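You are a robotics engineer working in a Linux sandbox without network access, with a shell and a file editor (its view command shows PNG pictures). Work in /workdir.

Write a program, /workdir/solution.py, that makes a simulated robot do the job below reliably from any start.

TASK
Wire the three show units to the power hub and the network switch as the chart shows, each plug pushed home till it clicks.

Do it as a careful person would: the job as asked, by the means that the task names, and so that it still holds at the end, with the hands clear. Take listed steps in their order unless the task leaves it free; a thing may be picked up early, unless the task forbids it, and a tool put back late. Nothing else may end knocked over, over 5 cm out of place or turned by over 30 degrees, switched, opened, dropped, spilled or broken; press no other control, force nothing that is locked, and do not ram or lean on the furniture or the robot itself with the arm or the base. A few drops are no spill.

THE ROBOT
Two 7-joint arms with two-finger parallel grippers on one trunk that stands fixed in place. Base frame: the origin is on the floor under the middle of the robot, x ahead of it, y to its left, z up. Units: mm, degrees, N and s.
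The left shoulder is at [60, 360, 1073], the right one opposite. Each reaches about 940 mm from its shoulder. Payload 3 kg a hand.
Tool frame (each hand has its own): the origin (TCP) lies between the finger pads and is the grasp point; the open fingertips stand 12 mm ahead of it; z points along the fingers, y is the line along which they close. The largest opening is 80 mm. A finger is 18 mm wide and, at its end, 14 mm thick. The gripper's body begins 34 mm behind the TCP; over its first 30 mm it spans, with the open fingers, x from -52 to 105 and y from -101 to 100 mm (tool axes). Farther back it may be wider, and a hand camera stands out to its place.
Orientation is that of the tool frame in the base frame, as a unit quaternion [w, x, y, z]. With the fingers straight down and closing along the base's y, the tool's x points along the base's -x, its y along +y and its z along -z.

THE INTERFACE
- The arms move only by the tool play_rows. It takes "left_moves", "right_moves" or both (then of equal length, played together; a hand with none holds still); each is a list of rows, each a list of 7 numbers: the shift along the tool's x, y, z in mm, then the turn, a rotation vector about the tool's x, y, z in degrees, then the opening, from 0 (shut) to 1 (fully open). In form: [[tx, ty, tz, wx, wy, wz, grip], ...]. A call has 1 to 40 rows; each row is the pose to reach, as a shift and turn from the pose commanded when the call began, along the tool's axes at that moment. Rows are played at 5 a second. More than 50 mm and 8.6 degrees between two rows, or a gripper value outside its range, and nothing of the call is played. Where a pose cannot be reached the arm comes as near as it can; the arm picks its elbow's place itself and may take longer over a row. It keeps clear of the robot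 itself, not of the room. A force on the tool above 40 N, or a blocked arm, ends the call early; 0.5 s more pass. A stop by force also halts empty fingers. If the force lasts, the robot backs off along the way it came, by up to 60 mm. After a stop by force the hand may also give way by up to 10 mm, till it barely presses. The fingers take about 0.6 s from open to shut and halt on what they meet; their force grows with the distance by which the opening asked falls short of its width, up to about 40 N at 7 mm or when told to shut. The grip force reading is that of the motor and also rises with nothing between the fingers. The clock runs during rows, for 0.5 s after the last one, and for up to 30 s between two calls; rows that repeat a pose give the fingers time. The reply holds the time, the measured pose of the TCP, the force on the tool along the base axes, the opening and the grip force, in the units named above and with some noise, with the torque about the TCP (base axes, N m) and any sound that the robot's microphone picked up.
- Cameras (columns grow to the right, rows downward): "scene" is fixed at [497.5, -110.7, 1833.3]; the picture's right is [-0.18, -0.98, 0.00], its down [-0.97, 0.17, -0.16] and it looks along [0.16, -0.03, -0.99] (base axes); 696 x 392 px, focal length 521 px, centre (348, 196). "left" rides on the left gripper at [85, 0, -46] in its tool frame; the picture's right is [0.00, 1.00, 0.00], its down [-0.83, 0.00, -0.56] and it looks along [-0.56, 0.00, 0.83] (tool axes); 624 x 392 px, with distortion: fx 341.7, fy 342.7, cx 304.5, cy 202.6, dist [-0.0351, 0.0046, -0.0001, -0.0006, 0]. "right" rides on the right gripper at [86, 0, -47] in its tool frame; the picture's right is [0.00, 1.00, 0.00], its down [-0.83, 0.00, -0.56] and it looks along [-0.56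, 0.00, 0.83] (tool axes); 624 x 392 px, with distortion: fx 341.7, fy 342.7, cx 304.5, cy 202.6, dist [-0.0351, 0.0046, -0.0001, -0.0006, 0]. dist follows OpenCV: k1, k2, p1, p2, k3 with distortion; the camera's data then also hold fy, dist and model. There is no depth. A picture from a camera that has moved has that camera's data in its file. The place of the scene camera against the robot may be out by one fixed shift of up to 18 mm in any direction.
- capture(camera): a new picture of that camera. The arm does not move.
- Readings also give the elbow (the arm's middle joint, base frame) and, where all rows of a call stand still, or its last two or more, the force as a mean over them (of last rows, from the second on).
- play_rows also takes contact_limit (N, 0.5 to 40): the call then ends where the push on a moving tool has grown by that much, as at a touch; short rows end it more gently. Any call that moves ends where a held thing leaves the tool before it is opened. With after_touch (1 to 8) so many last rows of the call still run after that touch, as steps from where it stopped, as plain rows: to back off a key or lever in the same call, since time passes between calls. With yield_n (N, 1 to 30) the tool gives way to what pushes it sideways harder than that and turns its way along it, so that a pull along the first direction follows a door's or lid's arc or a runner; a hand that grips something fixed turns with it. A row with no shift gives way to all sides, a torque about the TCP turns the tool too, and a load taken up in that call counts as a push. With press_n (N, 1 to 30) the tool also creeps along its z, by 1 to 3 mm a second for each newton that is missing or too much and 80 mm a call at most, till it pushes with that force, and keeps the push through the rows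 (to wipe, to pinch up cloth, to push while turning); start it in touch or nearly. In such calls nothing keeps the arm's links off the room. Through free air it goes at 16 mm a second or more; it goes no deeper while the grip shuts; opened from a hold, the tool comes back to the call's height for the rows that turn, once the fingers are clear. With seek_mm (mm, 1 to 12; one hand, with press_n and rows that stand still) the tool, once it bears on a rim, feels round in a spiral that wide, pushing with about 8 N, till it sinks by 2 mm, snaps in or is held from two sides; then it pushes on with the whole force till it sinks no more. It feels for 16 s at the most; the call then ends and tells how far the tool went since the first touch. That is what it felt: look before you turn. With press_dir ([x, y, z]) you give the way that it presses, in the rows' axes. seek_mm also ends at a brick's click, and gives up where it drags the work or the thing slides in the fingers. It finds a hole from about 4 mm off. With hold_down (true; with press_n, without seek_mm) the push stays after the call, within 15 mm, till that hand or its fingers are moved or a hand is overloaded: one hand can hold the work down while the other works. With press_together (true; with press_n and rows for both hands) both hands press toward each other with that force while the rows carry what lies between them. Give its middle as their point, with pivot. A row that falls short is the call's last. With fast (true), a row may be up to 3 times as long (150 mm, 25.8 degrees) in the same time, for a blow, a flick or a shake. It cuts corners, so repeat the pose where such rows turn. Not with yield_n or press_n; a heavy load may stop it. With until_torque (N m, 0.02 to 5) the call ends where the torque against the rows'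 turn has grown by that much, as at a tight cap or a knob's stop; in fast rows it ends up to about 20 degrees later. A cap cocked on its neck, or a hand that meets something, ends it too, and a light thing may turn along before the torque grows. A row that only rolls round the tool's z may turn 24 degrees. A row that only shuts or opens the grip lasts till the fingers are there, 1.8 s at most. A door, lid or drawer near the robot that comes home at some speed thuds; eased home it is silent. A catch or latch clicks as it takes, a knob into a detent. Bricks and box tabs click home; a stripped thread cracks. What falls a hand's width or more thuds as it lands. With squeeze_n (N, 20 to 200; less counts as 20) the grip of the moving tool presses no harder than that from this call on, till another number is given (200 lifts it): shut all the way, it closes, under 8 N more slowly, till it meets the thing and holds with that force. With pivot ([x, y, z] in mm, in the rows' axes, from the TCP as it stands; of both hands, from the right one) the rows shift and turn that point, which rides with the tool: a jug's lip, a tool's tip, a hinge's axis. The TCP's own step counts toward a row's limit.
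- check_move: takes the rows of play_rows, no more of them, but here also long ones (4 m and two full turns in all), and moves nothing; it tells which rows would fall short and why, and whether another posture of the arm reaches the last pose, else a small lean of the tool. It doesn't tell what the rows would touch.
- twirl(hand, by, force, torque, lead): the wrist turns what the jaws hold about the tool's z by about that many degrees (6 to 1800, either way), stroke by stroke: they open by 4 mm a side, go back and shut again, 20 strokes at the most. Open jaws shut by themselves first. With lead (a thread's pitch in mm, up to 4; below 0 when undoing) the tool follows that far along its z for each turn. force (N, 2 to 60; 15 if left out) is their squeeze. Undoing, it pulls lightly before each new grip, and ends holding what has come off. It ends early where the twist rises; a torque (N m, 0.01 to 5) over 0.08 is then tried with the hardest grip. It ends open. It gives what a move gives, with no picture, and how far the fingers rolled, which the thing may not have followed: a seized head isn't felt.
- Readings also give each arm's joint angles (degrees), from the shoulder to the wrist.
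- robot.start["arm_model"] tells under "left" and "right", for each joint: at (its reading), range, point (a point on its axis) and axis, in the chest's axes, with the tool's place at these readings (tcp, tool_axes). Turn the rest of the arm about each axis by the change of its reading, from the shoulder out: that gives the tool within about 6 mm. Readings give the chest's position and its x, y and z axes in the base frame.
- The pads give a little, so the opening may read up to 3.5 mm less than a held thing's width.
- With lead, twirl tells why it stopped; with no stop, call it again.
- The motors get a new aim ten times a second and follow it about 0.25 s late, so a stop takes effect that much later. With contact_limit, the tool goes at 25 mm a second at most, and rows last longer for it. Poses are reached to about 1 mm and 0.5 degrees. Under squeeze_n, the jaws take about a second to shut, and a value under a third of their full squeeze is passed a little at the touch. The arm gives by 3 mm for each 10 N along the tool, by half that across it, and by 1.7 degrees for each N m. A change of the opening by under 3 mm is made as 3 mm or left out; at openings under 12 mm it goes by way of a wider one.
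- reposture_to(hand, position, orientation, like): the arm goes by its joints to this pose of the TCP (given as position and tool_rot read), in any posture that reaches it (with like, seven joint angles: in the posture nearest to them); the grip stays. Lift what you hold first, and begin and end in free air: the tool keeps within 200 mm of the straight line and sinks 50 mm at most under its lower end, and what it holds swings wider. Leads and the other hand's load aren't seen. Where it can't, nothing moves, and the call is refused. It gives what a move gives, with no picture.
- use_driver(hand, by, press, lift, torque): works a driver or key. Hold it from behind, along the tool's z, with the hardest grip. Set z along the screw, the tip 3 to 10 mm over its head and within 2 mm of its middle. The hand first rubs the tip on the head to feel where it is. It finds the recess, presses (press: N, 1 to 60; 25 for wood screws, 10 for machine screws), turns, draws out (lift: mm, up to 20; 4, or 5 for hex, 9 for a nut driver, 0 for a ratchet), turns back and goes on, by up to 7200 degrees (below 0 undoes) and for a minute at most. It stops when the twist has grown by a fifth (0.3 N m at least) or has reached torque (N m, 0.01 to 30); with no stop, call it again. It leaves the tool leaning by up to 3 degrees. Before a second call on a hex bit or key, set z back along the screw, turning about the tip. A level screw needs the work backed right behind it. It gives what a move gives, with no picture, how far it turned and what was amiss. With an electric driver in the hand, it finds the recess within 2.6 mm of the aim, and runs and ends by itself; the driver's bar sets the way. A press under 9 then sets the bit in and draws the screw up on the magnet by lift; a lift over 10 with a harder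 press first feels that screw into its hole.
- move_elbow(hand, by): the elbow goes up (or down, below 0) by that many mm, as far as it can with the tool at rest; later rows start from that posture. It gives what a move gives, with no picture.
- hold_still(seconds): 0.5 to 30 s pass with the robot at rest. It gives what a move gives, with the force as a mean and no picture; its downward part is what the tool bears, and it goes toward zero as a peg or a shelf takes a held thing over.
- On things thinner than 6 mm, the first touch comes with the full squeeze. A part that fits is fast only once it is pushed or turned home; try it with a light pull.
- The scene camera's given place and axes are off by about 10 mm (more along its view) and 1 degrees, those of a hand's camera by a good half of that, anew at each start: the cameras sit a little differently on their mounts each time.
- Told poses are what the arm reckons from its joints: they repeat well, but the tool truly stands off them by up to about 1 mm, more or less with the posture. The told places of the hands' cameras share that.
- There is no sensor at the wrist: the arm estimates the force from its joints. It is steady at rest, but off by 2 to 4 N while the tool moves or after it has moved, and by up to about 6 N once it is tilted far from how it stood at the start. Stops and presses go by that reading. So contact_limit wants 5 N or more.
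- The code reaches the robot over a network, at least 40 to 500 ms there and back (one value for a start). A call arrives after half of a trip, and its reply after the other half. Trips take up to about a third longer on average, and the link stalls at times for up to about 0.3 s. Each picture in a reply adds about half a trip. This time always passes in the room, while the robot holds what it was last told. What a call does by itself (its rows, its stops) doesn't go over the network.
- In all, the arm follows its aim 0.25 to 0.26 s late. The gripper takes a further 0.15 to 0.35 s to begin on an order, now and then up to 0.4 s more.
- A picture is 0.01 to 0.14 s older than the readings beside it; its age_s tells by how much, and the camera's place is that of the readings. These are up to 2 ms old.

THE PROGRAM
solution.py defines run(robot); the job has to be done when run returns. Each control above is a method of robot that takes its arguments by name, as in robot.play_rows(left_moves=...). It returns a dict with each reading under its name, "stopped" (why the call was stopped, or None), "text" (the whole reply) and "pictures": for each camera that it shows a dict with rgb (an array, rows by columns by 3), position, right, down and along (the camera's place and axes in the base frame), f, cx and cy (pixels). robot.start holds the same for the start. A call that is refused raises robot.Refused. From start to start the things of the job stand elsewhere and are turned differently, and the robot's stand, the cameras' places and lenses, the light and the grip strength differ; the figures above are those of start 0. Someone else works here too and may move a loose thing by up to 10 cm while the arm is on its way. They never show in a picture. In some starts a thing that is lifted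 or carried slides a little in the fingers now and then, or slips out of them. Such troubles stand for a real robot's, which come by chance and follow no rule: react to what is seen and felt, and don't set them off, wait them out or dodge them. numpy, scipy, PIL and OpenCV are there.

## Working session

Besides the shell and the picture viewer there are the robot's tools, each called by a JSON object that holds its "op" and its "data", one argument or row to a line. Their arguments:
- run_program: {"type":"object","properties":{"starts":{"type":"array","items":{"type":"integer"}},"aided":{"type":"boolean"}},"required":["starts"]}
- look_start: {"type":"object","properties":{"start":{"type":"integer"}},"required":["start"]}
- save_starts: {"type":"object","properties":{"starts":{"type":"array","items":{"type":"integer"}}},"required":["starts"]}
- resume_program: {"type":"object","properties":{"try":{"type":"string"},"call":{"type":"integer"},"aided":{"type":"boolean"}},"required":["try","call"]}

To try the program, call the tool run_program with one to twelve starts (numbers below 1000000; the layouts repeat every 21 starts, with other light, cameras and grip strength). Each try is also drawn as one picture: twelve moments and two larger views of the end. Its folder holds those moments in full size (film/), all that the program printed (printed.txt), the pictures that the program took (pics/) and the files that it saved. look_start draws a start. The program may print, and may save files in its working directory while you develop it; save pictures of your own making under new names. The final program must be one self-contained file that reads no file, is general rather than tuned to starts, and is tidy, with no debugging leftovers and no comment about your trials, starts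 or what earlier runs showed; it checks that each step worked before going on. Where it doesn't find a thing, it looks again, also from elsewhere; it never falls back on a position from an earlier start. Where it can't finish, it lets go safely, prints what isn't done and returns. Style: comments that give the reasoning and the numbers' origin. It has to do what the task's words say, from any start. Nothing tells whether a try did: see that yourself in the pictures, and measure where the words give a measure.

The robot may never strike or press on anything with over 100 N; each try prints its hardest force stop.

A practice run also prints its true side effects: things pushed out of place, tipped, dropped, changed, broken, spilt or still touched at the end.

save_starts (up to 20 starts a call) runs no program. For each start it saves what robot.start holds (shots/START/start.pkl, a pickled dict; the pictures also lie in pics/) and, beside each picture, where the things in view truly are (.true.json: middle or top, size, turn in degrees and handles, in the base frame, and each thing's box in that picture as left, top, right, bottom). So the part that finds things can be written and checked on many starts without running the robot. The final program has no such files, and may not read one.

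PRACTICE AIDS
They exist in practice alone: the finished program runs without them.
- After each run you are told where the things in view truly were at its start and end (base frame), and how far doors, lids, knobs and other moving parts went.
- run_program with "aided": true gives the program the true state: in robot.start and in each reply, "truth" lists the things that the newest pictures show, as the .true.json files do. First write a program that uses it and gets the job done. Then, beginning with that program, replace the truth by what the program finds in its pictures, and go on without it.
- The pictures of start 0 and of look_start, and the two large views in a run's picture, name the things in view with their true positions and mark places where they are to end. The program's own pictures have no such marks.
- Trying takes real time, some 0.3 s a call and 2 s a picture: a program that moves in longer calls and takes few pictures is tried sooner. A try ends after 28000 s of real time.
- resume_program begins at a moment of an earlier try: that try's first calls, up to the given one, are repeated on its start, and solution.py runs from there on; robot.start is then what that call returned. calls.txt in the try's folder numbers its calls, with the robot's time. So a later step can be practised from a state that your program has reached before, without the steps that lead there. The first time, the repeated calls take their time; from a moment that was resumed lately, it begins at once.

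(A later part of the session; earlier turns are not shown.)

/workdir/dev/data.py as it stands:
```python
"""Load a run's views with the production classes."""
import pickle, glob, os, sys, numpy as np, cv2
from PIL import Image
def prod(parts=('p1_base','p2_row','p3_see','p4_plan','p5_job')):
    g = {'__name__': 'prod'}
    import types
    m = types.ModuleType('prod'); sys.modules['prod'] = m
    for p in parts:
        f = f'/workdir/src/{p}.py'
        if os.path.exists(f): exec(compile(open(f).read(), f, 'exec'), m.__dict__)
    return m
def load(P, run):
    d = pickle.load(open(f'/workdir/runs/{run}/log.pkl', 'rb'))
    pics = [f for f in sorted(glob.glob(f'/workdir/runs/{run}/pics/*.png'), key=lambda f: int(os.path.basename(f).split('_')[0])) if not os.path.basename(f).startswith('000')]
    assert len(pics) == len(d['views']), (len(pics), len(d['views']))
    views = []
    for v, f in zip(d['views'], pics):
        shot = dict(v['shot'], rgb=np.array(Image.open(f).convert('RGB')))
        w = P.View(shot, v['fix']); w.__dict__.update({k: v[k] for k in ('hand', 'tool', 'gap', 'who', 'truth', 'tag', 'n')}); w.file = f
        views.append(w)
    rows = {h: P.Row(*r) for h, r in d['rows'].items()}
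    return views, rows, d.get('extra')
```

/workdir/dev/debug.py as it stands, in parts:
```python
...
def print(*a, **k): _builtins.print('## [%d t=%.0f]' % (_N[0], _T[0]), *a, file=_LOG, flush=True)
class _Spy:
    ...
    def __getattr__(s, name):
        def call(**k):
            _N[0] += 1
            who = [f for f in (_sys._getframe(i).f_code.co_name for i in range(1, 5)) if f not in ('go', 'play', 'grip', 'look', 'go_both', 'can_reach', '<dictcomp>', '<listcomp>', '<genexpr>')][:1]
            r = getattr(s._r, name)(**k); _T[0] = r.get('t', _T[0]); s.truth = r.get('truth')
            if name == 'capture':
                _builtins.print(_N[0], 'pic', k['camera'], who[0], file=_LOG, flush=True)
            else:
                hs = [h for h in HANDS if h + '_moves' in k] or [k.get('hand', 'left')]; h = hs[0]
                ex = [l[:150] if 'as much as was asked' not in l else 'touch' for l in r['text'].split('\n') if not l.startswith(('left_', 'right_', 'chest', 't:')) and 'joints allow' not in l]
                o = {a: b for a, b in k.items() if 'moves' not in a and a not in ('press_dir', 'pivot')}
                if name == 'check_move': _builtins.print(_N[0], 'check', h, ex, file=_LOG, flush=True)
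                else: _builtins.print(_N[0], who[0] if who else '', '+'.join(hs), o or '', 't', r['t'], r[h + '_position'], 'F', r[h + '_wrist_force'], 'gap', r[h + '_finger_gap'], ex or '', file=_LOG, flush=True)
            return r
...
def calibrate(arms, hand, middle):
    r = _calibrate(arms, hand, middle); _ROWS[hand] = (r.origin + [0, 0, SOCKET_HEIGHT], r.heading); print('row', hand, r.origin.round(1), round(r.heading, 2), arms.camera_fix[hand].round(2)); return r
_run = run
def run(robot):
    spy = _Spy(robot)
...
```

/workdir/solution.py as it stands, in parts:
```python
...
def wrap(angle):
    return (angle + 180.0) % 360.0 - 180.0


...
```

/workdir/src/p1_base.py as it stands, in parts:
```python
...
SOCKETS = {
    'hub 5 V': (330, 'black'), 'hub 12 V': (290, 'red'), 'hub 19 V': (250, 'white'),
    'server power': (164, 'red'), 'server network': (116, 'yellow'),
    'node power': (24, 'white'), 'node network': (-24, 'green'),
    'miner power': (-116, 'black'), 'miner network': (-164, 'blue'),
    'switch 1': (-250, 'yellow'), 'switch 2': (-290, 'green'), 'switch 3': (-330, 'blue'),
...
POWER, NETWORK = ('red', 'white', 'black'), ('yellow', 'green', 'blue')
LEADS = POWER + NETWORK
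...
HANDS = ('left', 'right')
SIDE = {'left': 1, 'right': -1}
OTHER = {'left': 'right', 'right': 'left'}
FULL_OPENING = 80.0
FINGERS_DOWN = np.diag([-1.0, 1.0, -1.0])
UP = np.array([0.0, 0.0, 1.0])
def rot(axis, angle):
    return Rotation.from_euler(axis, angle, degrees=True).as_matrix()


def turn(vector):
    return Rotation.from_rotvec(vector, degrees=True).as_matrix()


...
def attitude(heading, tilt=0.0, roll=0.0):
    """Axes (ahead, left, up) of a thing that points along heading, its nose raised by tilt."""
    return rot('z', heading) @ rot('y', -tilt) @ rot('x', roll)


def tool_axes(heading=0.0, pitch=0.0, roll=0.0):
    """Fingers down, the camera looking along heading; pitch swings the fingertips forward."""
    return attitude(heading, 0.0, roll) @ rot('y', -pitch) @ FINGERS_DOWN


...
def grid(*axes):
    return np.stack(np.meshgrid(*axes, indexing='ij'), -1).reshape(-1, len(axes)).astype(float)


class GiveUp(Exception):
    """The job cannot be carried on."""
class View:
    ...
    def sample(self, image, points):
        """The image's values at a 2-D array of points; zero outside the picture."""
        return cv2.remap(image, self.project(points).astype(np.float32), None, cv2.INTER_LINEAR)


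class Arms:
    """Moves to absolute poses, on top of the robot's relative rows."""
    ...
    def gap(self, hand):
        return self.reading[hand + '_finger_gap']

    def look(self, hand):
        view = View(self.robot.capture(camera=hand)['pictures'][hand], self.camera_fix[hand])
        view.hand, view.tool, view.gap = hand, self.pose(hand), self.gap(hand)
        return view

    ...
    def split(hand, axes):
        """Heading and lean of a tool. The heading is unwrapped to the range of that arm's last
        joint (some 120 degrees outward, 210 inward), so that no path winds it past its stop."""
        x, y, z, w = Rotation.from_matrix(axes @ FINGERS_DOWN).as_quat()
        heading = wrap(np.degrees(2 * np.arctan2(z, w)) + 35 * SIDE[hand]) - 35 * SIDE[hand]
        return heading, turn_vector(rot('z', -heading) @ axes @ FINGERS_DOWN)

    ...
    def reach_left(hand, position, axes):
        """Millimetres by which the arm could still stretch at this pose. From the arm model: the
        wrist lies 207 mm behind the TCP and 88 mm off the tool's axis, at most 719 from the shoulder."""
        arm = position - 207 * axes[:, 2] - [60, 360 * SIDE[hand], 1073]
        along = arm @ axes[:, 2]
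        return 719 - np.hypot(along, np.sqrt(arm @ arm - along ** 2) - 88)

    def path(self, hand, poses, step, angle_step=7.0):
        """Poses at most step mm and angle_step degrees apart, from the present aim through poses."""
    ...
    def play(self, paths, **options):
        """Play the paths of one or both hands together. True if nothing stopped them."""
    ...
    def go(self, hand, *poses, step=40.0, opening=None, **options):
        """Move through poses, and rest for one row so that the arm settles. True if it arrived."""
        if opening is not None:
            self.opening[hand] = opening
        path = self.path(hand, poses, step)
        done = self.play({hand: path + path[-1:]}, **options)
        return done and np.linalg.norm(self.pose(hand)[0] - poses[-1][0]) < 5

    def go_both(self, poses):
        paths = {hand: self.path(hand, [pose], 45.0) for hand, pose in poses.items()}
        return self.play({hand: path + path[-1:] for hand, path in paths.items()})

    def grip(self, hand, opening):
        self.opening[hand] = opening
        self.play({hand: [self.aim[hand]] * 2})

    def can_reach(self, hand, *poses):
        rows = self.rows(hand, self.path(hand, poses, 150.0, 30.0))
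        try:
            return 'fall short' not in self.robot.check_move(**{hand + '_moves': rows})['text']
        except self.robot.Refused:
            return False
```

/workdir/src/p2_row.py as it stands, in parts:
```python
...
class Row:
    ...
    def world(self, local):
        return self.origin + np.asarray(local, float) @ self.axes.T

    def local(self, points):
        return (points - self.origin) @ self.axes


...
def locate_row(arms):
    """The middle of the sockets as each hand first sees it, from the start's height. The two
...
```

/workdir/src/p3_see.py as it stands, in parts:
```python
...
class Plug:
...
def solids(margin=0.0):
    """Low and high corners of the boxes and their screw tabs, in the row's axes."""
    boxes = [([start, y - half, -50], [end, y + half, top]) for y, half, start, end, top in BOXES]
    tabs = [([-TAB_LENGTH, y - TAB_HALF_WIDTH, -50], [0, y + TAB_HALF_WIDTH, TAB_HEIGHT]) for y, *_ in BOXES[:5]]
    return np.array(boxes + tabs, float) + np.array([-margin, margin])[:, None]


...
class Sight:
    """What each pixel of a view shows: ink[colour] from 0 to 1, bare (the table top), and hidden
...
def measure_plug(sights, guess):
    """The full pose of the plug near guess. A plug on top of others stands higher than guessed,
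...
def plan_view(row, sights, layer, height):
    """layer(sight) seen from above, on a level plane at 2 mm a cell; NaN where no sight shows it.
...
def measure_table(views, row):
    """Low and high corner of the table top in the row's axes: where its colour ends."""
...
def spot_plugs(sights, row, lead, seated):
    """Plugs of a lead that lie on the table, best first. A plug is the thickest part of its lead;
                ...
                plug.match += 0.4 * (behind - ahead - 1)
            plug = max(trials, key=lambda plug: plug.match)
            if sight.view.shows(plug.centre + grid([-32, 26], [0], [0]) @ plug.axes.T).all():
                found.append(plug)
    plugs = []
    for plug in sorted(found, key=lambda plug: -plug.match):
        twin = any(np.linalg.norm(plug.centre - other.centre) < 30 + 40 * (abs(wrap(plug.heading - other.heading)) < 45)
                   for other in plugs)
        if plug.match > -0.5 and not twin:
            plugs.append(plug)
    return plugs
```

```bash
cd /workdir && sed -i 's/if plug.match > -0.5 and not twin:/if plug.match > 0 and not twin:/' src/p3_see.py && cat >> src/p3_see.py <<'EOF'


def cords_near(sights, plug):
    """Points on top of the cords and plugs round a plug. A point of space holds a lead where every
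    sight shows that lead's colour; the middle of each upright run of such points is a cord's axis."""
    heights = np.arange(-10.0, 31.0, 1.5)
    floor = grid(np.arange(-48, 37, 1.5), np.arange(-36, 37, 1.5), [0]) @ attitude(plug.heading).T
    points = plug.centre + floor[:, None] + heights[:, None] * UP
    along, aside, above = np.moveaxis((points - plug.centre) @ plug.axes, -1, 0)
    itself = (along < plug.tip + 4) & (abs(aside) < (7 if plug.lead in POWER else 9) + np.maximum(-25 - along, 0) / 4)
    tops = []
    for colour in LEADS:
        filled = np.min([sight.view.sample(sight.ink[colour], points) for sight in sights], axis=0)
        filled *= ~(itself & (colour in (plug.lead, 'white')))
        weight = filled.sum(1)
        level = filled @ heights / np.maximum(weight, 1e-6)
        tops.append((plug.centre + floor + (level[:, None] + 2.2) * UP)[weight > 1.2])
    return np.concatenate(tops)
EOF
cat > src/p4_plan.py <<'EOF'

# ----------------------------------------------------------------------------- planning a grasp
FINGERTIP = 12.0                # ahead of the TCP
CARRY_HEIGHT = 85.0             # of the TCP: hand, camera and plug then pass over the boxes


def hand_outline(gap):
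    """Points of a hand that can meet the table or a box, in tool axes: the tapering fingers, the
    rail they run on, the body above it, a block at its front and the camera at its back."""
    fingers = [grid([-9, 9], [-out, -gap / 2, gap / 2, out], [z])
               for z, out in zip(np.linspace(FINGERTIP, -34, 6), np.linspace(14, 26, 6) + gap / 2)]
    return np.concatenate(fingers + [grid([-14, 14], np.linspace(-101, 101, 51), [-34]),
                                     grid([-29, 29], np.linspace(-101, 101, 21), [-48]),
                                     grid([-52], [-25, 0, 25], [-45]), grid([70, 88, 105], [-17, 17], [-34])])


def free_run(row, position, axes, outline, boxes=solids(2.0)):
    """How far the hand can go on along its fingers till it meets the table or a box (below 0: it
    is too deep already)."""
    points, way = row.local(position + outline @ axes.T), axes[:, 2] @ row.axes + 1e-9
    crossings = (boxes[:, :, None] - points) / way
    enter, leave = crossings.min(1).max(-1), crossings.max(1).min(-1)
    return min(enter[enter < leave].min(initial=np.inf), np.min(points[:, 2] / -way[2]))


def wrist_excess(hand, position, axes):
    """Degrees by which the last joint would be past its stop, unless the elbow swings to help."""
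    azimuth = np.degrees(np.arctan2(position[1] - 360 * SIDE[hand], position[0] - 60))
    outward = SIDE[hand] * (Arms.split(hand, axes)[0] - azimuth)
    return max(outward - 115, -200 - outward, 0)


def strain(hand, position, axes):
    """A cost for poses near the arm's limits; infinite beyond them."""
    spare, excess = Arms.reach_left(hand, position, axes), wrist_excess(hand, position, axes)
    return np.inf if spare < 2 or excess > 35 else max(20 - spare, 0) / 8 + excess / 8


@dataclass
class Hold:
    """How a plug sits in a hand: its middle and its axes, in tool axes."""
    centre: np.ndarray
    axes: np.ndarray

    def tool_for(self, centre, axes):
        tool = axes @ self.axes.T
        return centre - tool @ self.centre, tool


@dataclass
class Grasp:
    hand: str
    position: np.ndarray
    axes: np.ndarray
    width: float                # of what is gripped
    opening: float
    depth: float                # by which the fingertips pass the plug's axis
    direct: bool                # good enough to push the plug home with
    cost: float

    def back(self, distance):
        return self.position - distance * self.axes[:, 2], self.axes


def hold_of(plug, position, axes):
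    """The hold after a tool at this pose has shut. The pads centre the plug and turn its nearest
    faces flat to them; its place and slope along the pads stay as they were."""
    ahead = axes.T @ plug.axes[:, 0]
    upright = FINGERS_DOWN @ rot('y', np.degrees(np.arctan2(ahead[2], -ahead[0])))
    return Hold(axes.T @ (plug.centre - position) * [1, 0, 1], upright @ rot('x', 90 * round(plug.roll / 90)))


def at_socket(row, socket, hold, tip_before, above=0.0):
    """The tool's pose when the held plug's tip is tip_before mm before its socket."""
    tip = Plug(SOCKETS[socket][1], None, 0).tip
    return hold.tool_for(row.sockets[socket] - (tip + tip_before) * row.axes[:, 0] + above * UP, row.axes)


def plan_grasps(row, hand, plug, socket, cords=np.zeros((0, 3))):
    """Ways for a hand to take a plug, cheapest first. The hand may lean about the plug to clear the
    boxes, and stops short above other cords; both cost depth. A round plug holds while the pads
    reach nearly to its axis, a square one with less. Other places than the body do only to move it."""
    round_plug, quarters = plug.lead in POWER, round(plug.roll / 90)
    body = (10.2, 10.2) if round_plug else (11.5, 14.0) if quarters % 2 else (14.0, 11.5)
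    firm, weak = (-0.8, -2.8) if round_plug else (-2.0, -4.0)
    stations = [(-3, body, weak), (-7, body, weak), (5, body, weak), (13, body, weak), (-34, (4.3, 4.3), 2.0)]
    grasps = []
    for (along, (width, height), least), pitch, roll in product(
            stations, (10, 16, 22, 4, -2), (0, 6, -6, 10, -10, 13, -13, 17, -17, 21, -21, 25, -25)):
        slant = 0.0 if round_plug else np.radians(abs(roll - plug.roll + 90 * quarters))
        axes = attitude(plug.heading, plug.tilt, roll) @ rot('y', -pitch) @ FINGERS_DOWN
        opening = width * np.cos(slant) + height * np.sin(slant) + 7
        level = plug.centre + along * plug.axes[:, 0] - FINGERTIP * axes[:, 2]       # tips at the axis
        x, y, z = ((cords - level) @ axes).T
        below = (abs(x) < 10) & (abs(y) < opening / 2 + 15)
        # The table limits the shut fingers only: the arm gives by the little that they rise when open.
        depth = min(free_run(row, level, axes, hand_outline(width + 2)), z[below].min(initial=99) - FINGERTIP, 7.0)
        position = level + depth * axes[:, 2]
        cost = strain(hand, position, axes)
        if depth < least or slant > np.radians(28) or cost == np.inf:
            continue
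        cost += 0.5 * max(3.5 - depth, 0) + 0.04 * abs(pitch - 10) + 0.04 * abs(roll) + 0.1 * abs(along + 3)
        home = at_socket(row, socket, hold_of(plug, position, axes), -10)
        direct = depth >= firm and along in (-3, -7) and pitch > 0 and not quarters and strain(hand, *home) < np.inf
        grasps.append(Grasp(hand, position, axes, width, opening, depth, direct,
                            cost + (strain(hand, *home) if direct else 10)))
    return sorted(grasps, key=lambda grasp: grasp.cost)


def lead_sockets(lead):
    """A lead's two sockets, the left one first."""
    return [name for name, (_, colour) in SOCKETS.items() if colour == lead]


def lead_length(lead):
    """From plug to plug; as measured, 145 mm more than lies between its sockets and 355 at least."""
    left, right = (SOCKETS[name][0] for name in lead_sockets(lead))
    return max(left - right + 145.0, 355.0)
EOF
cat > src/p5_job.py <<'EOF'

# -------------------------------------------------------------------------------- doing the job
@dataclass
class Step:
    """A plug to take with a hand. far: the lead's other plug, or where it is thought to be."""
    cost: float
    hand: str
    plug: Plug
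    socket: str
    far: np.ndarray
    drag: bool = False


class Job:
    def __init__(self, robot):
        self.arms = Arms(robot)
        self.rows, self.table, self.sights = {}, None, []
        self.seated = set()
        self.setbacks = dict.fromkeys(LEADS, 0)
        self.blocked = []                   # plugs that could not be taken as they lie

    # ---- looking
    def over_table(self, hand, outward, before=204.0, above=207.0, pitch=-5.0):
        """From this pose the camera takes in the table from its front edge to the boxes."""
        row = self.rows[hand]
        return row.world([-before, outward * SIDE[hand], above]), tool_axes(row.heading, pitch)

    def park(self, hand):
        self.arms.go(hand, self.over_table(hand, 425), step=48, opening=FULL_OPENING)

    def find_sockets(self):
        middles = locate_row(self.arms)
        for hand in HANDS:
            aside = np.array([middles[hand][0] - 240, middles[hand][1] - 440 * SIDE[hand], middles[hand][2] + 200])
            self.arms.go(OTHER[hand], (aside, tool_axes()))
            self.rows[hand] = calibrate(self.arms, hand, middles[hand])

    def survey(self, **pose):
        """Picture the whole table; the hand that is nearer the middle looks there first."""
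        views, inner = [], min(HANDS, key=lambda h: abs(self.rows[h].local(self.arms.pose(h)[0])[1]))
        self.arms.opening = dict.fromkeys(HANDS, FULL_OPENING)
        for hand in (inner, OTHER[inner]):
            self.arms.go_both({hand: self.over_table(hand, 140, **pose), OTHER[hand]: self.over_table(OTHER[hand], 425, **pose)})
            views += [self.arms.look(each) for each in HANDS]
        if self.table is None:
            self.table = measure_table(views, self.rows['left'])
        return [Sight(view, self.rows[view.hand], self.table) for view in views]

    def loose_plugs(self):
        """The plugs of each unfinished lead that lie on the table. If one is not seen clearly, the
        table is looked at from a second place."""
        row = self.rows['left']
        seated = [row.sockets[name] - 12 * row.axes[:, 0] for name in self.seated]
        wanted = {lead: len(set(lead_sockets(lead)) - self.seated) for lead in LEADS}

        def spot():
            return {lead: spot_plugs(self.sights, row, lead, seated)[:count] for lead, count in wanted.items() if count}

        self.sights = self.survey()
        plugs = spot()
        if any(sum(plug.match > 0.25 for plug in plugs[lead]) < wanted[lead] for lead in plugs):
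            self.sights += self.survey(before=150.0, above=170.0, pitch=4.0)
            plugs = spot()
        return plugs

    def look_closely(self, hand, plug):
        """Sights from behind on either side and from above, for the plug's height and slope."""
        row, frame, sights = self.rows[hand], attitude(plug.heading), []
        places = plug.centre + np.array([[-5, 55, 100], [-5, -55, 100], [55, 0, 85]]) @ frame.T
        # Kept before the faces, the camera sees past the boxes and the hand stays off the chart.
        places[:2] -= max(row.local(places[:2])[:, 0].max() + 15, 0) * row.axes[:, 0]
        places[2] -= max(row.local(places[2])[0] + 15, 0) * row.axes[:, 0]
        for place, pitch in zip(places, (12, 12, -18)):
            axes = tool_axes(plug.heading, pitch)
            outward = (place - [60, 360 * SIDE[hand], 0]) * [1, 1, 0]
            lean = turn(3 * np.cross(outward, UP) / np.linalg.norm(outward))
            for _ in range(8):                          # leaning away from the shoulder adds reach
                if self.arms.reach_left(hand, place, axes) < 15:
                    axes = lean @ axes
            self.arms.go(hand, (place, axes), step=48)
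            sights.append(Sight(self.arms.look(hand), row, self.table))
        return sights

    # ---- choosing
    def best_hand(self, plug, socket):
        """Cost and hand of the best grasp, as far as the survey tells; None if there is none."""
        if any(other.lead == plug.lead and np.linalg.norm(other.centre - plug.centre) < 15 for other in self.blocked):
            return None
        options = [(grasp.cost, hand) for hand in HANDS if plug.centre[1] * SIDE[hand] > -180
                   for grasp in plan_grasps(self.rows[hand], hand, plug, socket)[:1]]
        return min(options, default=None)

    def clearance(self, lead):
        """For each cell of the table: the distance to other leads, boxes and edges; and the cells."""
        def taken(sight):
            own = cv2.dilate(sight.ink[lead], np.ones((9, 9)))
            others = np.max([ink for colour, ink in sight.ink.items() if colour != lead], axis=0)
            return np.maximum(others * (1 - own), sight.hidden)

        maps, cells = plan_view(self.rows['left'], self.sights, taken, 3)
        free = (np.nan_to_num(maps, nan=1).min(0) < 0.5).astype(np.uint8)
        return 2 * cv2.distanceTransform(free, cv2.DIST_L2, 5), cells

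    def choose(self, plugs):
        """The next step. A lead that is begun is finished first; else the one nearest the boxes goes
        first, before others arch over it. Of its plugs the harder goes first, while the lead is
        still free; if that one is out of reach, the lead is drawn out by the other."""
        row, steps = self.rows['left'], []
        for lead, ends in plugs.items():
            sockets = [name for name in lead_sockets(lead) if name not in self.seated]
            ends = sorted(ends, key=lambda plug: -row.local(plug.centre)[1])
            if not ends:
                continue
            room, cells = self.clearance(lead)
            cost = 6 * self.setbacks[lead] - max(row.local(plug.centre)[0] for plug in ends) / 25
            options = []
            for plug, socket in zip(ends, sockets):
                others = [end.centre for end in ends if end is not plug] + [row.sockets[name] for name in lead_sockets(lead) if name in self.seated]
                far = others[0] if others else plug.centre - lead_length(lead) * plug.axes[:, 0]
                best = self.best_hand(plug, socket)
                if best:
                    options.append(Step(best[0], best[1], plug, socket, far))
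                cell = np.argmin(np.linalg.norm(cells - row.local(plug.centre), axis=-1))
                cost += max(24 - room.flat[cell], 0) / 8
            if options:
                step = max(options, key=lambda option: option.cost)
                step.drag = len(options) < len(sockets)
                step.cost = cost - 10 * (len(sockets) == 1)
                steps.append(step)
        return min(steps, key=lambda step: step.cost, default=None)

    def clear_spot(self, step, hold, far, lead_taut=False):
        """The tool's pose for laying the plug where it will be easy to take: away from the boxes
        and other leads, not far off, in line with its cord and within the cord's reach."""
        row, plug = self.rows[step.hand], step.plug
        room, cells = self.clearance(plug.lead)
        places, room = row.world(cells[::3, ::3].reshape(-1, 3) * [1, 1, 0]) + 6 * UP, room[::3, ::3].ravel()
        before = -row.local(places)[:, 0]
        anchor = far if lead_taut else plug.centre - 220 * plug.axes[:, 0]
        costs = (np.linalg.norm(places - plug.centre, axis=1) / 25 + np.maximum(34 - room, 0) / 2
                 + abs(np.linalg.norm(places - anchor, axis=1) - (lead_length(plug.lead) - 20 if lead_taut else 220)) / 20
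                 + np.maximum(115 - before, 0) / 4 + np.maximum(before + self.table[0, 0] + 60, 0) / 4)
        if self.seated & set(lead_sockets(plug.lead)):
            costs += np.maximum(np.linalg.norm(places - far, axis=1) - lead_length(plug.lead) + 40, 0)
        best, usable = (np.inf, None), np.flatnonzero((room > 12) & (before > 70))
        for i in usable[np.argsort(costs[usable])[:600:3]]:
            heading = np.degrees(np.arctan2(*(places[i] - anchor)[1::-1]))
            pose = hold.tool_for(places[i], attitude(heading, 0, 90 * round(plug.roll / 90)))
            inserter = min(HANDS, key=lambda h: strain(h, self.rows[h].sockets[step.socket] - 15 * row.axes[:, 0], tool_axes(0, 16))
                           + min(strain(h, places[i], tool_axes(heading, 10)), 9))
            cost = costs[i] + 2 * strain(step.hand, *pose) + 2 * min(strain(inserter, places[i], tool_axes(heading, 10)), 9)
            best = min(best, (cost, pose), key=lambda option: option[0])
        return best[1]

    # ---- handling
    def holds(self, grasp):
        """The gap reads up to 1.5 mm under a plug's width; a second cord in the grip adds 3 or more."""
        return -3.0 < self.arms.gap(grasp.hand) - grasp.width < 1.2

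    def let_go(self, hand, opening=24.0):
        self.arms.grip(hand, opening)
        position, axes = self.arms.aim[hand]
        position = position - 30 * axes[:, 2]
        self.arms.go(hand, (position, axes), (position + max(self.rows[hand].table + 110 - position[2], 0) * UP, axes))

    def pick(self, grasp, plug):
        """Take the plug and lift it. Returns its hold, or None with the hand empty and clear."""
        arms, hand = self.arms, grasp.hand
        arms.go(hand, grasp.back(70), grasp.back(14), opening=grasp.opening)
        arms.go(hand, grasp.back(0), step=4, contact_limit=8)
        if np.linalg.norm(arms.pose(hand)[0] - grasp.position) < 3:
            arms.grip(hand, 0.0)
            hold = hold_of(plug, *arms.pose(hand))
            if self.holds(grasp):
                upright = tool_axes(plug.heading, 10)
                lifted = grasp.back(45)[0] * [1, 1, 0] + (self.rows[hand].table + CARRY_HEIGHT) * UP
                arms.go(hand, grasp.back(45), (lifted, upright), step=15)
                if self.holds(grasp):
                    return hold
        self.let_go(hand, grasp.opening)
        return None

    def lay_down(self, hand, pose):
        """Lower the plug till it or a finger meets the table, and let go."""
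        position, axes = pose
        run = free_run(self.rows[hand], position, axes, hand_outline(22))
        position = position + min(run, 0) * axes[:, 2]
        if self.arms.go(hand, (position + 55 * UP, axes), step=20, contact_limit=14):
            self.arms.go(hand, (position + 10 * UP, axes), step=15)
            self.arms.go(hand, (position, axes), step=4, contact_limit=7)
        self.let_go(hand)

    def turn_over(self, hand, plug, pose):
        """Roll a network plug toward clip up and let it tip off the fingers onto its next face.
        At 65 degrees the end of the hand's rail is just above the table."""
        row = self.rows[hand]
        axes = turn(-65 * np.sign(plug.roll) * attitude(Arms.split(hand, pose[1])[0])[:, 0]) @ pose[1]
        position = pose[0] * [1, 1, 0] + (row.table + 5 - (hand_outline(FULL_OPENING) @ axes.T)[:, 2].min()) * UP
        self.arms.go(hand, (position + 15 * UP, pose[1]), (position + 15 * UP, axes), step=15)
        self.arms.go(hand, (position, axes), step=5, contact_limit=12)
        self.let_go(hand, 50.0)

    def draw_out(self, step, hold):
        """Pull the lead toward the robot till its far plug lies some 140 mm before the boxes. The
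        hand goes out over the table's edge, and to the side by what a long lead needs beyond that."""
        row, hand, plug = self.rows[step.hand], step.hand, step.plug
        far, near = row.local(step.far), row.local(plug.centre)
        side = np.sign(near[1] - far[1])
        far = np.array([-140, far[1] + 50 * side, 6])
        out, up = 230.0, 130.0
        aside = np.sqrt(max((lead_length(plug.lead) - 15) ** 2 - out ** 2 - up ** 2, 0))
        heading = row.heading + side * 100
        self.arms.go(hand, hold.tool_for(row.world(far + [-out, side * aside, up]), attitude(heading, 0, 90 * round(plug.roll / 90))),
                     step=20, contact_limit=14)
        return row.world(far)

    def push_home(self, grasp, hold, socket):
        """Bring the plug to its socket and push till it clicks. The robot feels for the hole itself;
        27 N is more than the stiffer network plugs take."""
        arms, hand, row = self.arms, grasp.hand, self.rows[grasp.hand]
        if not arms.go(hand, at_socket(row, socket, hold, 25, 40), at_socket(row, socket, hold, 12), step=20, contact_limit=14):
            return False
        if not self.holds(grasp):
            return False
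        arms.look(hand)
        arms.go(hand, at_socket(row, socket, hold, 1.5), step=4, contact_limit=10)
        way = (arms.aim[hand][1].T @ row.axes[:, 0]).tolist()
        arms.play({hand: [arms.aim[hand]] * 5}, press_n=27, seek_mm=5, press_dir=way)
        if 'snap' in arms.reading['text']:
            return True
        position, axes = arms.aim[hand]
        position = position - 25 * row.axes[:, 0]
        arms.go(hand, (position, axes), (position + 40 * UP, axes), step=10)
        return False

    def carry_out(self, step):
        """One step. True if it brought the job on."""
        arms, hand, row = self.arms, step.hand, self.rows[step.hand]
        self.park(OTHER[hand])
        sights = self.look_closely(hand, step.plug)
        plug = measure_plug(sights, step.plug)
        print('measured', plug)
        grasps = plan_grasps(row, hand, plug, step.socket, cords_near(sights, plug)) if plug and plug.match > 0.3 else []
        grasp = next((g for g in grasps[:12] if arms.can_reach(hand, g.back(70), g.back(0))), None)
        print('grasp', grasp)
        if grasp is None:
            self.blocked.append(step.plug)
            return False
        step.plug = plug
        hold = self.pick(grasp, plug)
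        if hold is None:
            return False
        self.blocked = []
        far = self.draw_out(step, hold) if step.drag else step.far
        if grasp.direct and not step.drag:
            if self.push_home(grasp, hold, step.socket):
                self.seated.add(step.socket)
                self.let_go(hand, 22.0)
                return True
        pose = self.clear_spot(step, hold, far, step.drag)
        if not self.holds(grasp) or pose is None:
            self.let_go(hand)
        elif abs(plug.roll) > 45 and not step.drag:
            self.turn_over(hand, plug, pose)
        else:
            self.lay_down(hand, pose)
        return step.drag or not grasp.direct

    def wire(self):
        self.find_sockets()
        for _ in range(40):
            if len(self.seated) == len(SOCKETS):
                return
            step = self.choose(self.loose_plugs())
            print('step', step)
            if step is None:
                raise GiveUp('no plug that is left can be taken')
            if not self.carry_out(step):
                self.setbacks[step.plug.lead] += 1


def run(robot):
    job = Job(robot)
    try:
        job.wire()
    except GiveUp as reason:
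        print('Stopped:', reason)
    if len(job.rows) == 2:
        job.survey()
    print('Not plugged in:', ', '.join(name for name in SOCKETS if name not in job.seated))
EOF
cat > dev/t8.py <<'EOF'
import sys,time; sys.path[:0]=['/workdir','/workdir/dev']
from data import *; from tools_mont import mont
P=prod()
np.set_printoptions(precision=1,suppress=True)
for s in (0,2,6,8,9,10,17,18):
    views,rows,_=load(P,f'008_start{s}')
    J=P.Job.__new__(P.Job); J.rows=rows; J.seated=set(); J.setbacks=dict.fromkeys(P.LEADS,0); J.blocked=[]
    O=[v for v in views if v.tag=='over']; J.table=P.measure_table(O,rows['left']); J.sights=[P.Sight(v,rows[v.hand],J.table) for v in O]
    plugs={l:P.spot_plugs(J.sights,rows['left'],l,[])[:2] for l in P.LEADS}
    t=time.time(); st=J.choose(plugs); print(s,f'{time.time()-t:.1f}s',st.hand,st.plug.lead,st.plug.centre,st.socket,st.drag)
    o=[]
    for l,ends in plugs.items():
        for p,so in zip(sorted(ends,key=lambda p:-p.centre[1]),P.lead_sockets(l)):
            b=J.best_hand(p,so); o.append(f'{l[:3]}:'+(f'{b[1][0]}{b[0]:.1f}' if b else 'NONE'))
    print('   ',' '.join(o))
EOF
python3 dev/t8.py
```

```text
0 4.9s left white [763.7 278.9 744.4] hub 19 V False
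    red:l0.0 red:l13.4 whi:l12.3 whi:l1.7 bla:l0.0 bla:r0.4 yel:r1.0 yel:r13.4 gre:l14.3 gre:r0.4 blu:r0.4 blu:r0.4
2 5.1s left red [759.9  65.9 744.9] server power False
    red:l0.0 red:l12.9 whi:l0.0 whi:l0.0 bla:l0.0 bla:r0.2 yel:l0.0 yel:r0.2 gre:r3.2 gre:r13.0 blu:l15.1 blu:r0.2
6 4.9s left red [754.4 119.8 745.2] server power False
    red:l0.0 red:l13.0 whi:l0.0 whi:l0.0 bla:l0.0 bla:r0.2 yel:l0.7 yel:NONE gre:l14.4 gre:r0.2 blu:r0.2 blu:r0.2
8 4.9s left red [818.8 441.1 744.9] hub 12 V False
    red:l3.3 red:l2.9 whi:l0.0 whi:l0.0 bla:l0.0 bla:r0.1 yel:l0.0 yel:r1.2 gre:r0.1 gre:r3.2 blu:r0.1 blu:r0.1
9 5.0s right blue [ 662.2 -384.4  744.6] switch 3 True
    red:l0.0 red:l12.9 whi:l0.0 whi:l0.0 bla:l2.1 bla:r0.1 yel:l3.2 yel:r0.1 gre:r0.1 gre:r0.1 blu:NONE blu:r0.1
10 4.6s left red [755.2  25.8 744.6] server power False
    red:l0.0 red:l13.4 whi:l0.0 whi:l3.4 bla:l0.0 bla:r0.1 yel:l0.0 yel:r0.1 gre:r3.2 gre:r0.1 blu:r0.1 blu:r0.1
17 5.1s right blue [783.7 -74.9 745.6] miner network False
    red:l0.0 red:l1.1 whi:l0.0 whi:l0.0 bla:l0.0 bla:r0.4 yel:NONE yel:r14.3 gre:r2.1 gre:r0.0 blu:r15.4 blu:r0.0
18 4.3s left red [756.9   9.4 745.4] server power False
    red:l0.0 red:l13.8 whi:l0.0 whi:r2.1 bla:l0.0 bla:r0.1 yel:l0.0 yel:r0.1 gre:r13.9 gre:r0.1 blu:r0.1 blu:r0.1
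```

```bash
cd /workdir && python3 - <<'EOF'
s=open('dev/debug.py').read()
s=s.replace("for i in range(1, 5)) if f not in (","for i in range(2, 7)) if f not in ('call', ")
s=s.replace("who = [f for f in (_sys._getframe(i).f_code.co_name for i in range(2, 7)) if f not in ('call', ","fr = _sys._getframe(1); names = []\n            while fr is not None and len(names) < 6: names.append(fr.f_code.co_name); fr = fr.f_back\n            who = [f for f in names if f not in ('call', ")
s=s.replace("_run = run\n","""np.set_printoptions(precision=1, suppress=True)
def _f(x): return '[' + ' '.join('%.1f' % v for v in x) + ']'
Plug.__repr__ = lambda p: '%s%s h%.0f t%.1f r%.0f m%.2f' % (p.lead, _f(p.centre), p.heading, p.tilt, p.roll, p.match)
def _lean(axes):
    h = Arms.split('left', axes)[0]; z = attitude(h).T @ axes[:, 2]; return 'h%.0f p%.0f r%.0f' % (wrap(h), np.degrees(np.arctan2(z[0], -z[2])), np.degrees(np.arcsin(z[1])))
Grasp.__repr__ = lambda g: '%s %s %s w%.1f q%.1f %s c%.1f' % (g.hand, _f(g.position), _lean(g.axes), g.width, g.depth, 'DIRECT' if g.direct else 'move', g.cost)
Step.__repr__ = lambda s: '%s %r -> %s%s c%.1f' % (s.hand, s.plug, s.socket, ' DRAG' if s.drag else '', s.cost)
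_run = run
""")
open('dev/debug.py','w').write(s)
EOF
cat > build.sh <<'EOF'
#!/bin/sh
cd /workdir && cat src/p*.py dev/debug.py $1 > solution.py && python3 -m py_compile solution.py
EOF
chmod +x build.sh; ./build.sh
```

```text
(no output)
```

{"op": "run_program", "data": {
  "starts": [0,3,8,11],
  "aided": true
}}

```text
start 0: the program ran to its end; ended at 1291 s after 858 calls; force stops 0; side effects: none; picture: runs/009_start0/film.png
truly, at the start (base frame, mm): red power lead middle [715.0, 140.0, 744.0]; red power plug middle [664.0, 310.0, 745.0], turned 12.0 degrees; red power plug middle [756.0, -32.0, 745.0], turned -173.0 degrees; blue network lead middle [642.0, -355.0, 744.0]; blue network plug middle [688.0, -528.0, 746.0], turned -168.0 degrees; blue network plug middle [582.0, -186.0, 747.0], turned 23.0 degrees; white power lead middle [713.0, 102.0, 744.0]; white power plug middle [652.0, -73.0, 746.0], turned 162.0 degrees; white power plug middle [764.0, 281.0, 745.0], turned -10.0 degrees; yellow network lead middle [731.0, -223.0, 744.0]; yellow network plug middle [662.0, 24.0, 746.0], turned 17.0 degrees; yellow network plug middle [767.0, -475.0, 746.0], turned -178.0 degrees; black power lead middle [626.0, -93.0, 742.0]; black power plug middle [634.0, 201.0, 745.0], turned -2.0 degrees; black power plug middle [609.0, -386.0, 745.0], turned 179.0 degrees; green network lead middle [736.0, -307.0, 743.0]
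truly, at the end (base frame, mm): red power lead middle [657.0, 142.0, 751.0]; red power plug middle [788.0, 190.0, 774.0], turned -90.0 degrees; red power plug middle [669.0, 14.0, 745.0], turned -133.0 degrees; blue network lead middle [701.0, -344.0, 762.0]; blue network plug middle [790.0, -430.0, 775.0], turned -90.0 degrees; blue network plug middle [790.0, -264.0, 775.0], turned -90.0 degrees; white power lead middle [709.0, 39.0, 756.0]; white power plug middle [788.0, -76.0, 774.0], turned -91.0 degrees; white power plug middle [788.0, 150.0, 774.0], turned -90.0 degrees; yellow network lead middle [694.0, -168.0, 754.0]; yellow network plug middle [789.0, 16.0, 774.0], turned -88.0 degrees; yellow network plug middle [790.0, -350.0, 775.0], turned -90.0 degrees; black power lead middle [687.0, 6.0, 755.0]; black power plug middle [787.0, 230.0, 773.0], turned -89.0 degrees; black power plug middle [788.0, -216.0, 774.0], turned -91.0 degrees; green network lead middle [737.0, -307.0, 743.0]

start 3: the program ran to its end; ended at 1485 s after 882 calls; force stops 12, the hardest at 40 N; side effects: none; picture: runs/009_start3/film.png
truly, at the start (base frame, mm): red power lead middle [755.0, 310.0, 743.0]; red power plug middle [751.0, 488.0, 745.0], turned 1.0 degrees; red power plug middle [759.0, 133.0, 745.0], turned -179.0 degrees; blue network lead middle [625.0, -146.0, 744.0]; blue network plug middle [655.0, -323.0, 746.0], turned -174.0 degrees; blue network plug middle [588.0, 29.0, 746.0], turned 11.0 degrees; white power lead middle [689.0, 274.0, 743.0]; white power plug middle [673.0, 89.0, 745.0], turned 175.0 degrees; white power plug middle [705.0, 459.0, 745.0], turned -5.0 degrees; yellow network lead middle [659.0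, 57.0, 743.0]; yellow network plug middle [648.0, 314.0, 746.0], turned 3.0 degrees; yellow network plug middle [671.0, -200.0, 746.0], turned -177.0 degrees; black power lead middle [616.0, 87.0, 742.0]; black power plug middle [617.0, 382.0, 745.0], turned -1.0 degrees; black power plug middle [608.0, -208.0, 745.0], turned 178.0 degrees; green network lead middle [732.0, -141.0, 743.0]
truly, at the end (base frame, mm): red power lead middle [755.0, 310.0, 743.0]; red power plug middle [751.0, 488.0, 745.0], turned 1.0 degrees; red power plug middle [759.0, 133.0, 745.0], turned -179.0 degrees; blue network lead middle [703.0, -192.0, 758.0]; blue network plug middle [790.0, -280.0, 775.0], turned -90.0 degrees; blue network plug middle [790.0, -114.0, 775.0], turned -90.0 degrees; white power lead middle [708.0, 191.0, 757.0]; white power plug middle [788.0, 300.0, 774.0], turned -90.0 degrees; yellow network lead middle [695.0, -16.0, 757.0]; yellow network plug middle [790.0, 166.0, 775.0], turned -90.0 degrees; yellow network plug middle [790.0, -200.0, 775.0], turned -90.0 degrees; black power lead middle [691.0, 156.0, 752.0]; black power plug middle [788.0, 380.0, 774.0], turned -90.0 degrees; black power plug middle [788.0, -66.0, 774.0], turned -90.0 degrees; green network lead middle [703.0, -106.0, 759.0]; green network plug middle [790.0, 26.0, 775.0], turned -90.0 degrees

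start 8: the program ran to its end; ended at 1557 s after 885 calls; force stops 1, the hardest at 40 N; side effects: none; picture: runs/009_start8/film.png
truly, at the start (base frame, mm): red power lead middle [776.0, 271.0, 743.0]; red power plug middle [821.0, 443.0, 745.0], turned -14.0 degrees; red power plug middle [735.0, 98.0, 745.0], turned 166.0 degrees; blue network lead middle [674.0, -189.0, 743.0]; blue network plug middle [655.0, -367.0, 746.0], turned 178.0 degrees; blue network plug middle [691.0, -10.0, 746.0], turned -1.0 degrees; white power lead middle [662.0, 238.0, 743.0]; white power plug middle [674.0, 53.0, 745.0], turned -176.0 degrees; white power plug middle [650.0, 423.0, 745.0], turned 4.0 degrees; yellow network lead middle [570.0, 45.0, 744.0]; yellow network plug middle [554.0, 300.0, 746.0], turned 0.0 degrees; yellow network plug middle [553.0, -206.0, 746.0], turned 163.0 degrees; black power lead middle [620.0, 9.0, 742.0]; black power plug middle [623.0, 303.0, 745.0], turned 10.0 degrees; black power plug middle [620.0, -286.0, 745.0], turned 180.0 degrees; green network lead middle [655.0, -157.0, 745.0]
truly, at the end (base frame, mm): red power lead middle [777.0, 271.0, 743.0]; red power plug middle [821.0, 443.0, 745.0], turned -15.0 degrees; red power plug middle [737.0, 98.0, 745.0], turned 166.0 degrees; blue network lead middle [711.0, -214.0, 763.0]; blue network plug middle [786.0, -327.0, 775.0], turned -99.0 degrees; blue network plug middle [789.0, -163.0, 775.0], turned -94.0 degrees; white power lead middle [707.0, 140.0, 759.0]; white power plug middle [788.0, 24.0, 774.0], turned -90.0 degrees; white power plug middle [788.0, 250.0, 774.0], turned -90.0 degrees; yellow network lead middle [656.0, 67.0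, 745.0]; yellow network plug middle [633.0, 324.0, 747.0], turned -74.0 degrees; yellow network plug middle [654.0, -191.0, 747.0], turned -95.0 degrees; black power lead middle [692.0, 98.0, 752.0]; black power plug middle [788.0, 330.0, 774.0], turned -89.0 degrees; black power plug middle [788.0, -115.0, 774.0], turned -92.0 degrees; green network lead middle [705.0, -151.0, 757.0]

start 11: the program ran to its end; ended at 1010 s after 562 calls; force stops 0; side effects: none; picture: runs/009_start11/film.png
truly, at the start (base frame, mm): red power lead middle [764.0, 319.0, 743.0]; red power plug middle [795.0, 494.0, 745.0], turned -10.0 degrees; red power plug middle [733.0, 144.0, 745.0], turned 170.0 degrees; blue network lead middle [605.0, -151.0, 743.0]; blue network plug middle [612.0, -331.0, 746.0], turned -178.0 degrees; blue network plug middle [600.0, 28.0, 746.0], turned 2.0 degrees; white power lead middle [640.0, 267.0, 743.0]; white power plug middle [581.0, 92.0, 745.0], turned 154.0 degrees; white power plug middle [674.0, 449.0, 745.0], turned -7.0 degrees; yellow network lead middle [664.0, -12.0, 743.0]; yellow network plug middle [659.0, 245.0, 746.0], turned 1.0 degrees; yellow network plug middle [669.0, -270.0, 746.0], turned -179.0 degrees; black power lead middle [611.0, 182.0, 742.0]; black power plug middle [626.0, 475.0, 745.0], turned -6.0 degrees; black power plug middle [641.0, -111.0, 745.0], turned -167.0 degrees; green network lead middle [729.0, -166.0, 743.0]
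truly, at the end (base frame, mm): red power lead middle [697.0, 282.0, 759.0]; red power plug middle [788.0, 340.0, 774.0], turned -90.0 degrees; red power plug middle [788.0, 214.0, 774.0], turned -90.0 degrees; blue network lead middle [705.0, -195.0, 759.0]; blue network plug middle [790.0, -280.0, 775.0], turned -90.0 degrees; blue network plug middle [790.0, -114.0, 775.0], turned -90.0 degrees; white power lead middle [709.0, 193.0, 758.0]; white power plug middle [788.0, 74.0, 774.0], turned -90.0 degrees; white power plug middle [788.0, 300.0, 774.0], turned -90.0 degrees; yellow network lead middle [695.0, -16.0, 755.0]; yellow network plug middle [790.0, 166.0, 775.0], turned -90.0 degrees; yellow network plug middle [789.0, -200.0, 775.0], turned -91.0 degrees; black power lead middle [694.0, 151.0, 754.0]; black power plug middle [788.0, 380.0, 774.0], turned -89.0 degrees; black power plug middle [788.0, -66.0, 774.0], turned -91.0 degrees; green network lead middle [703.0, -112.0, 757.0]
```

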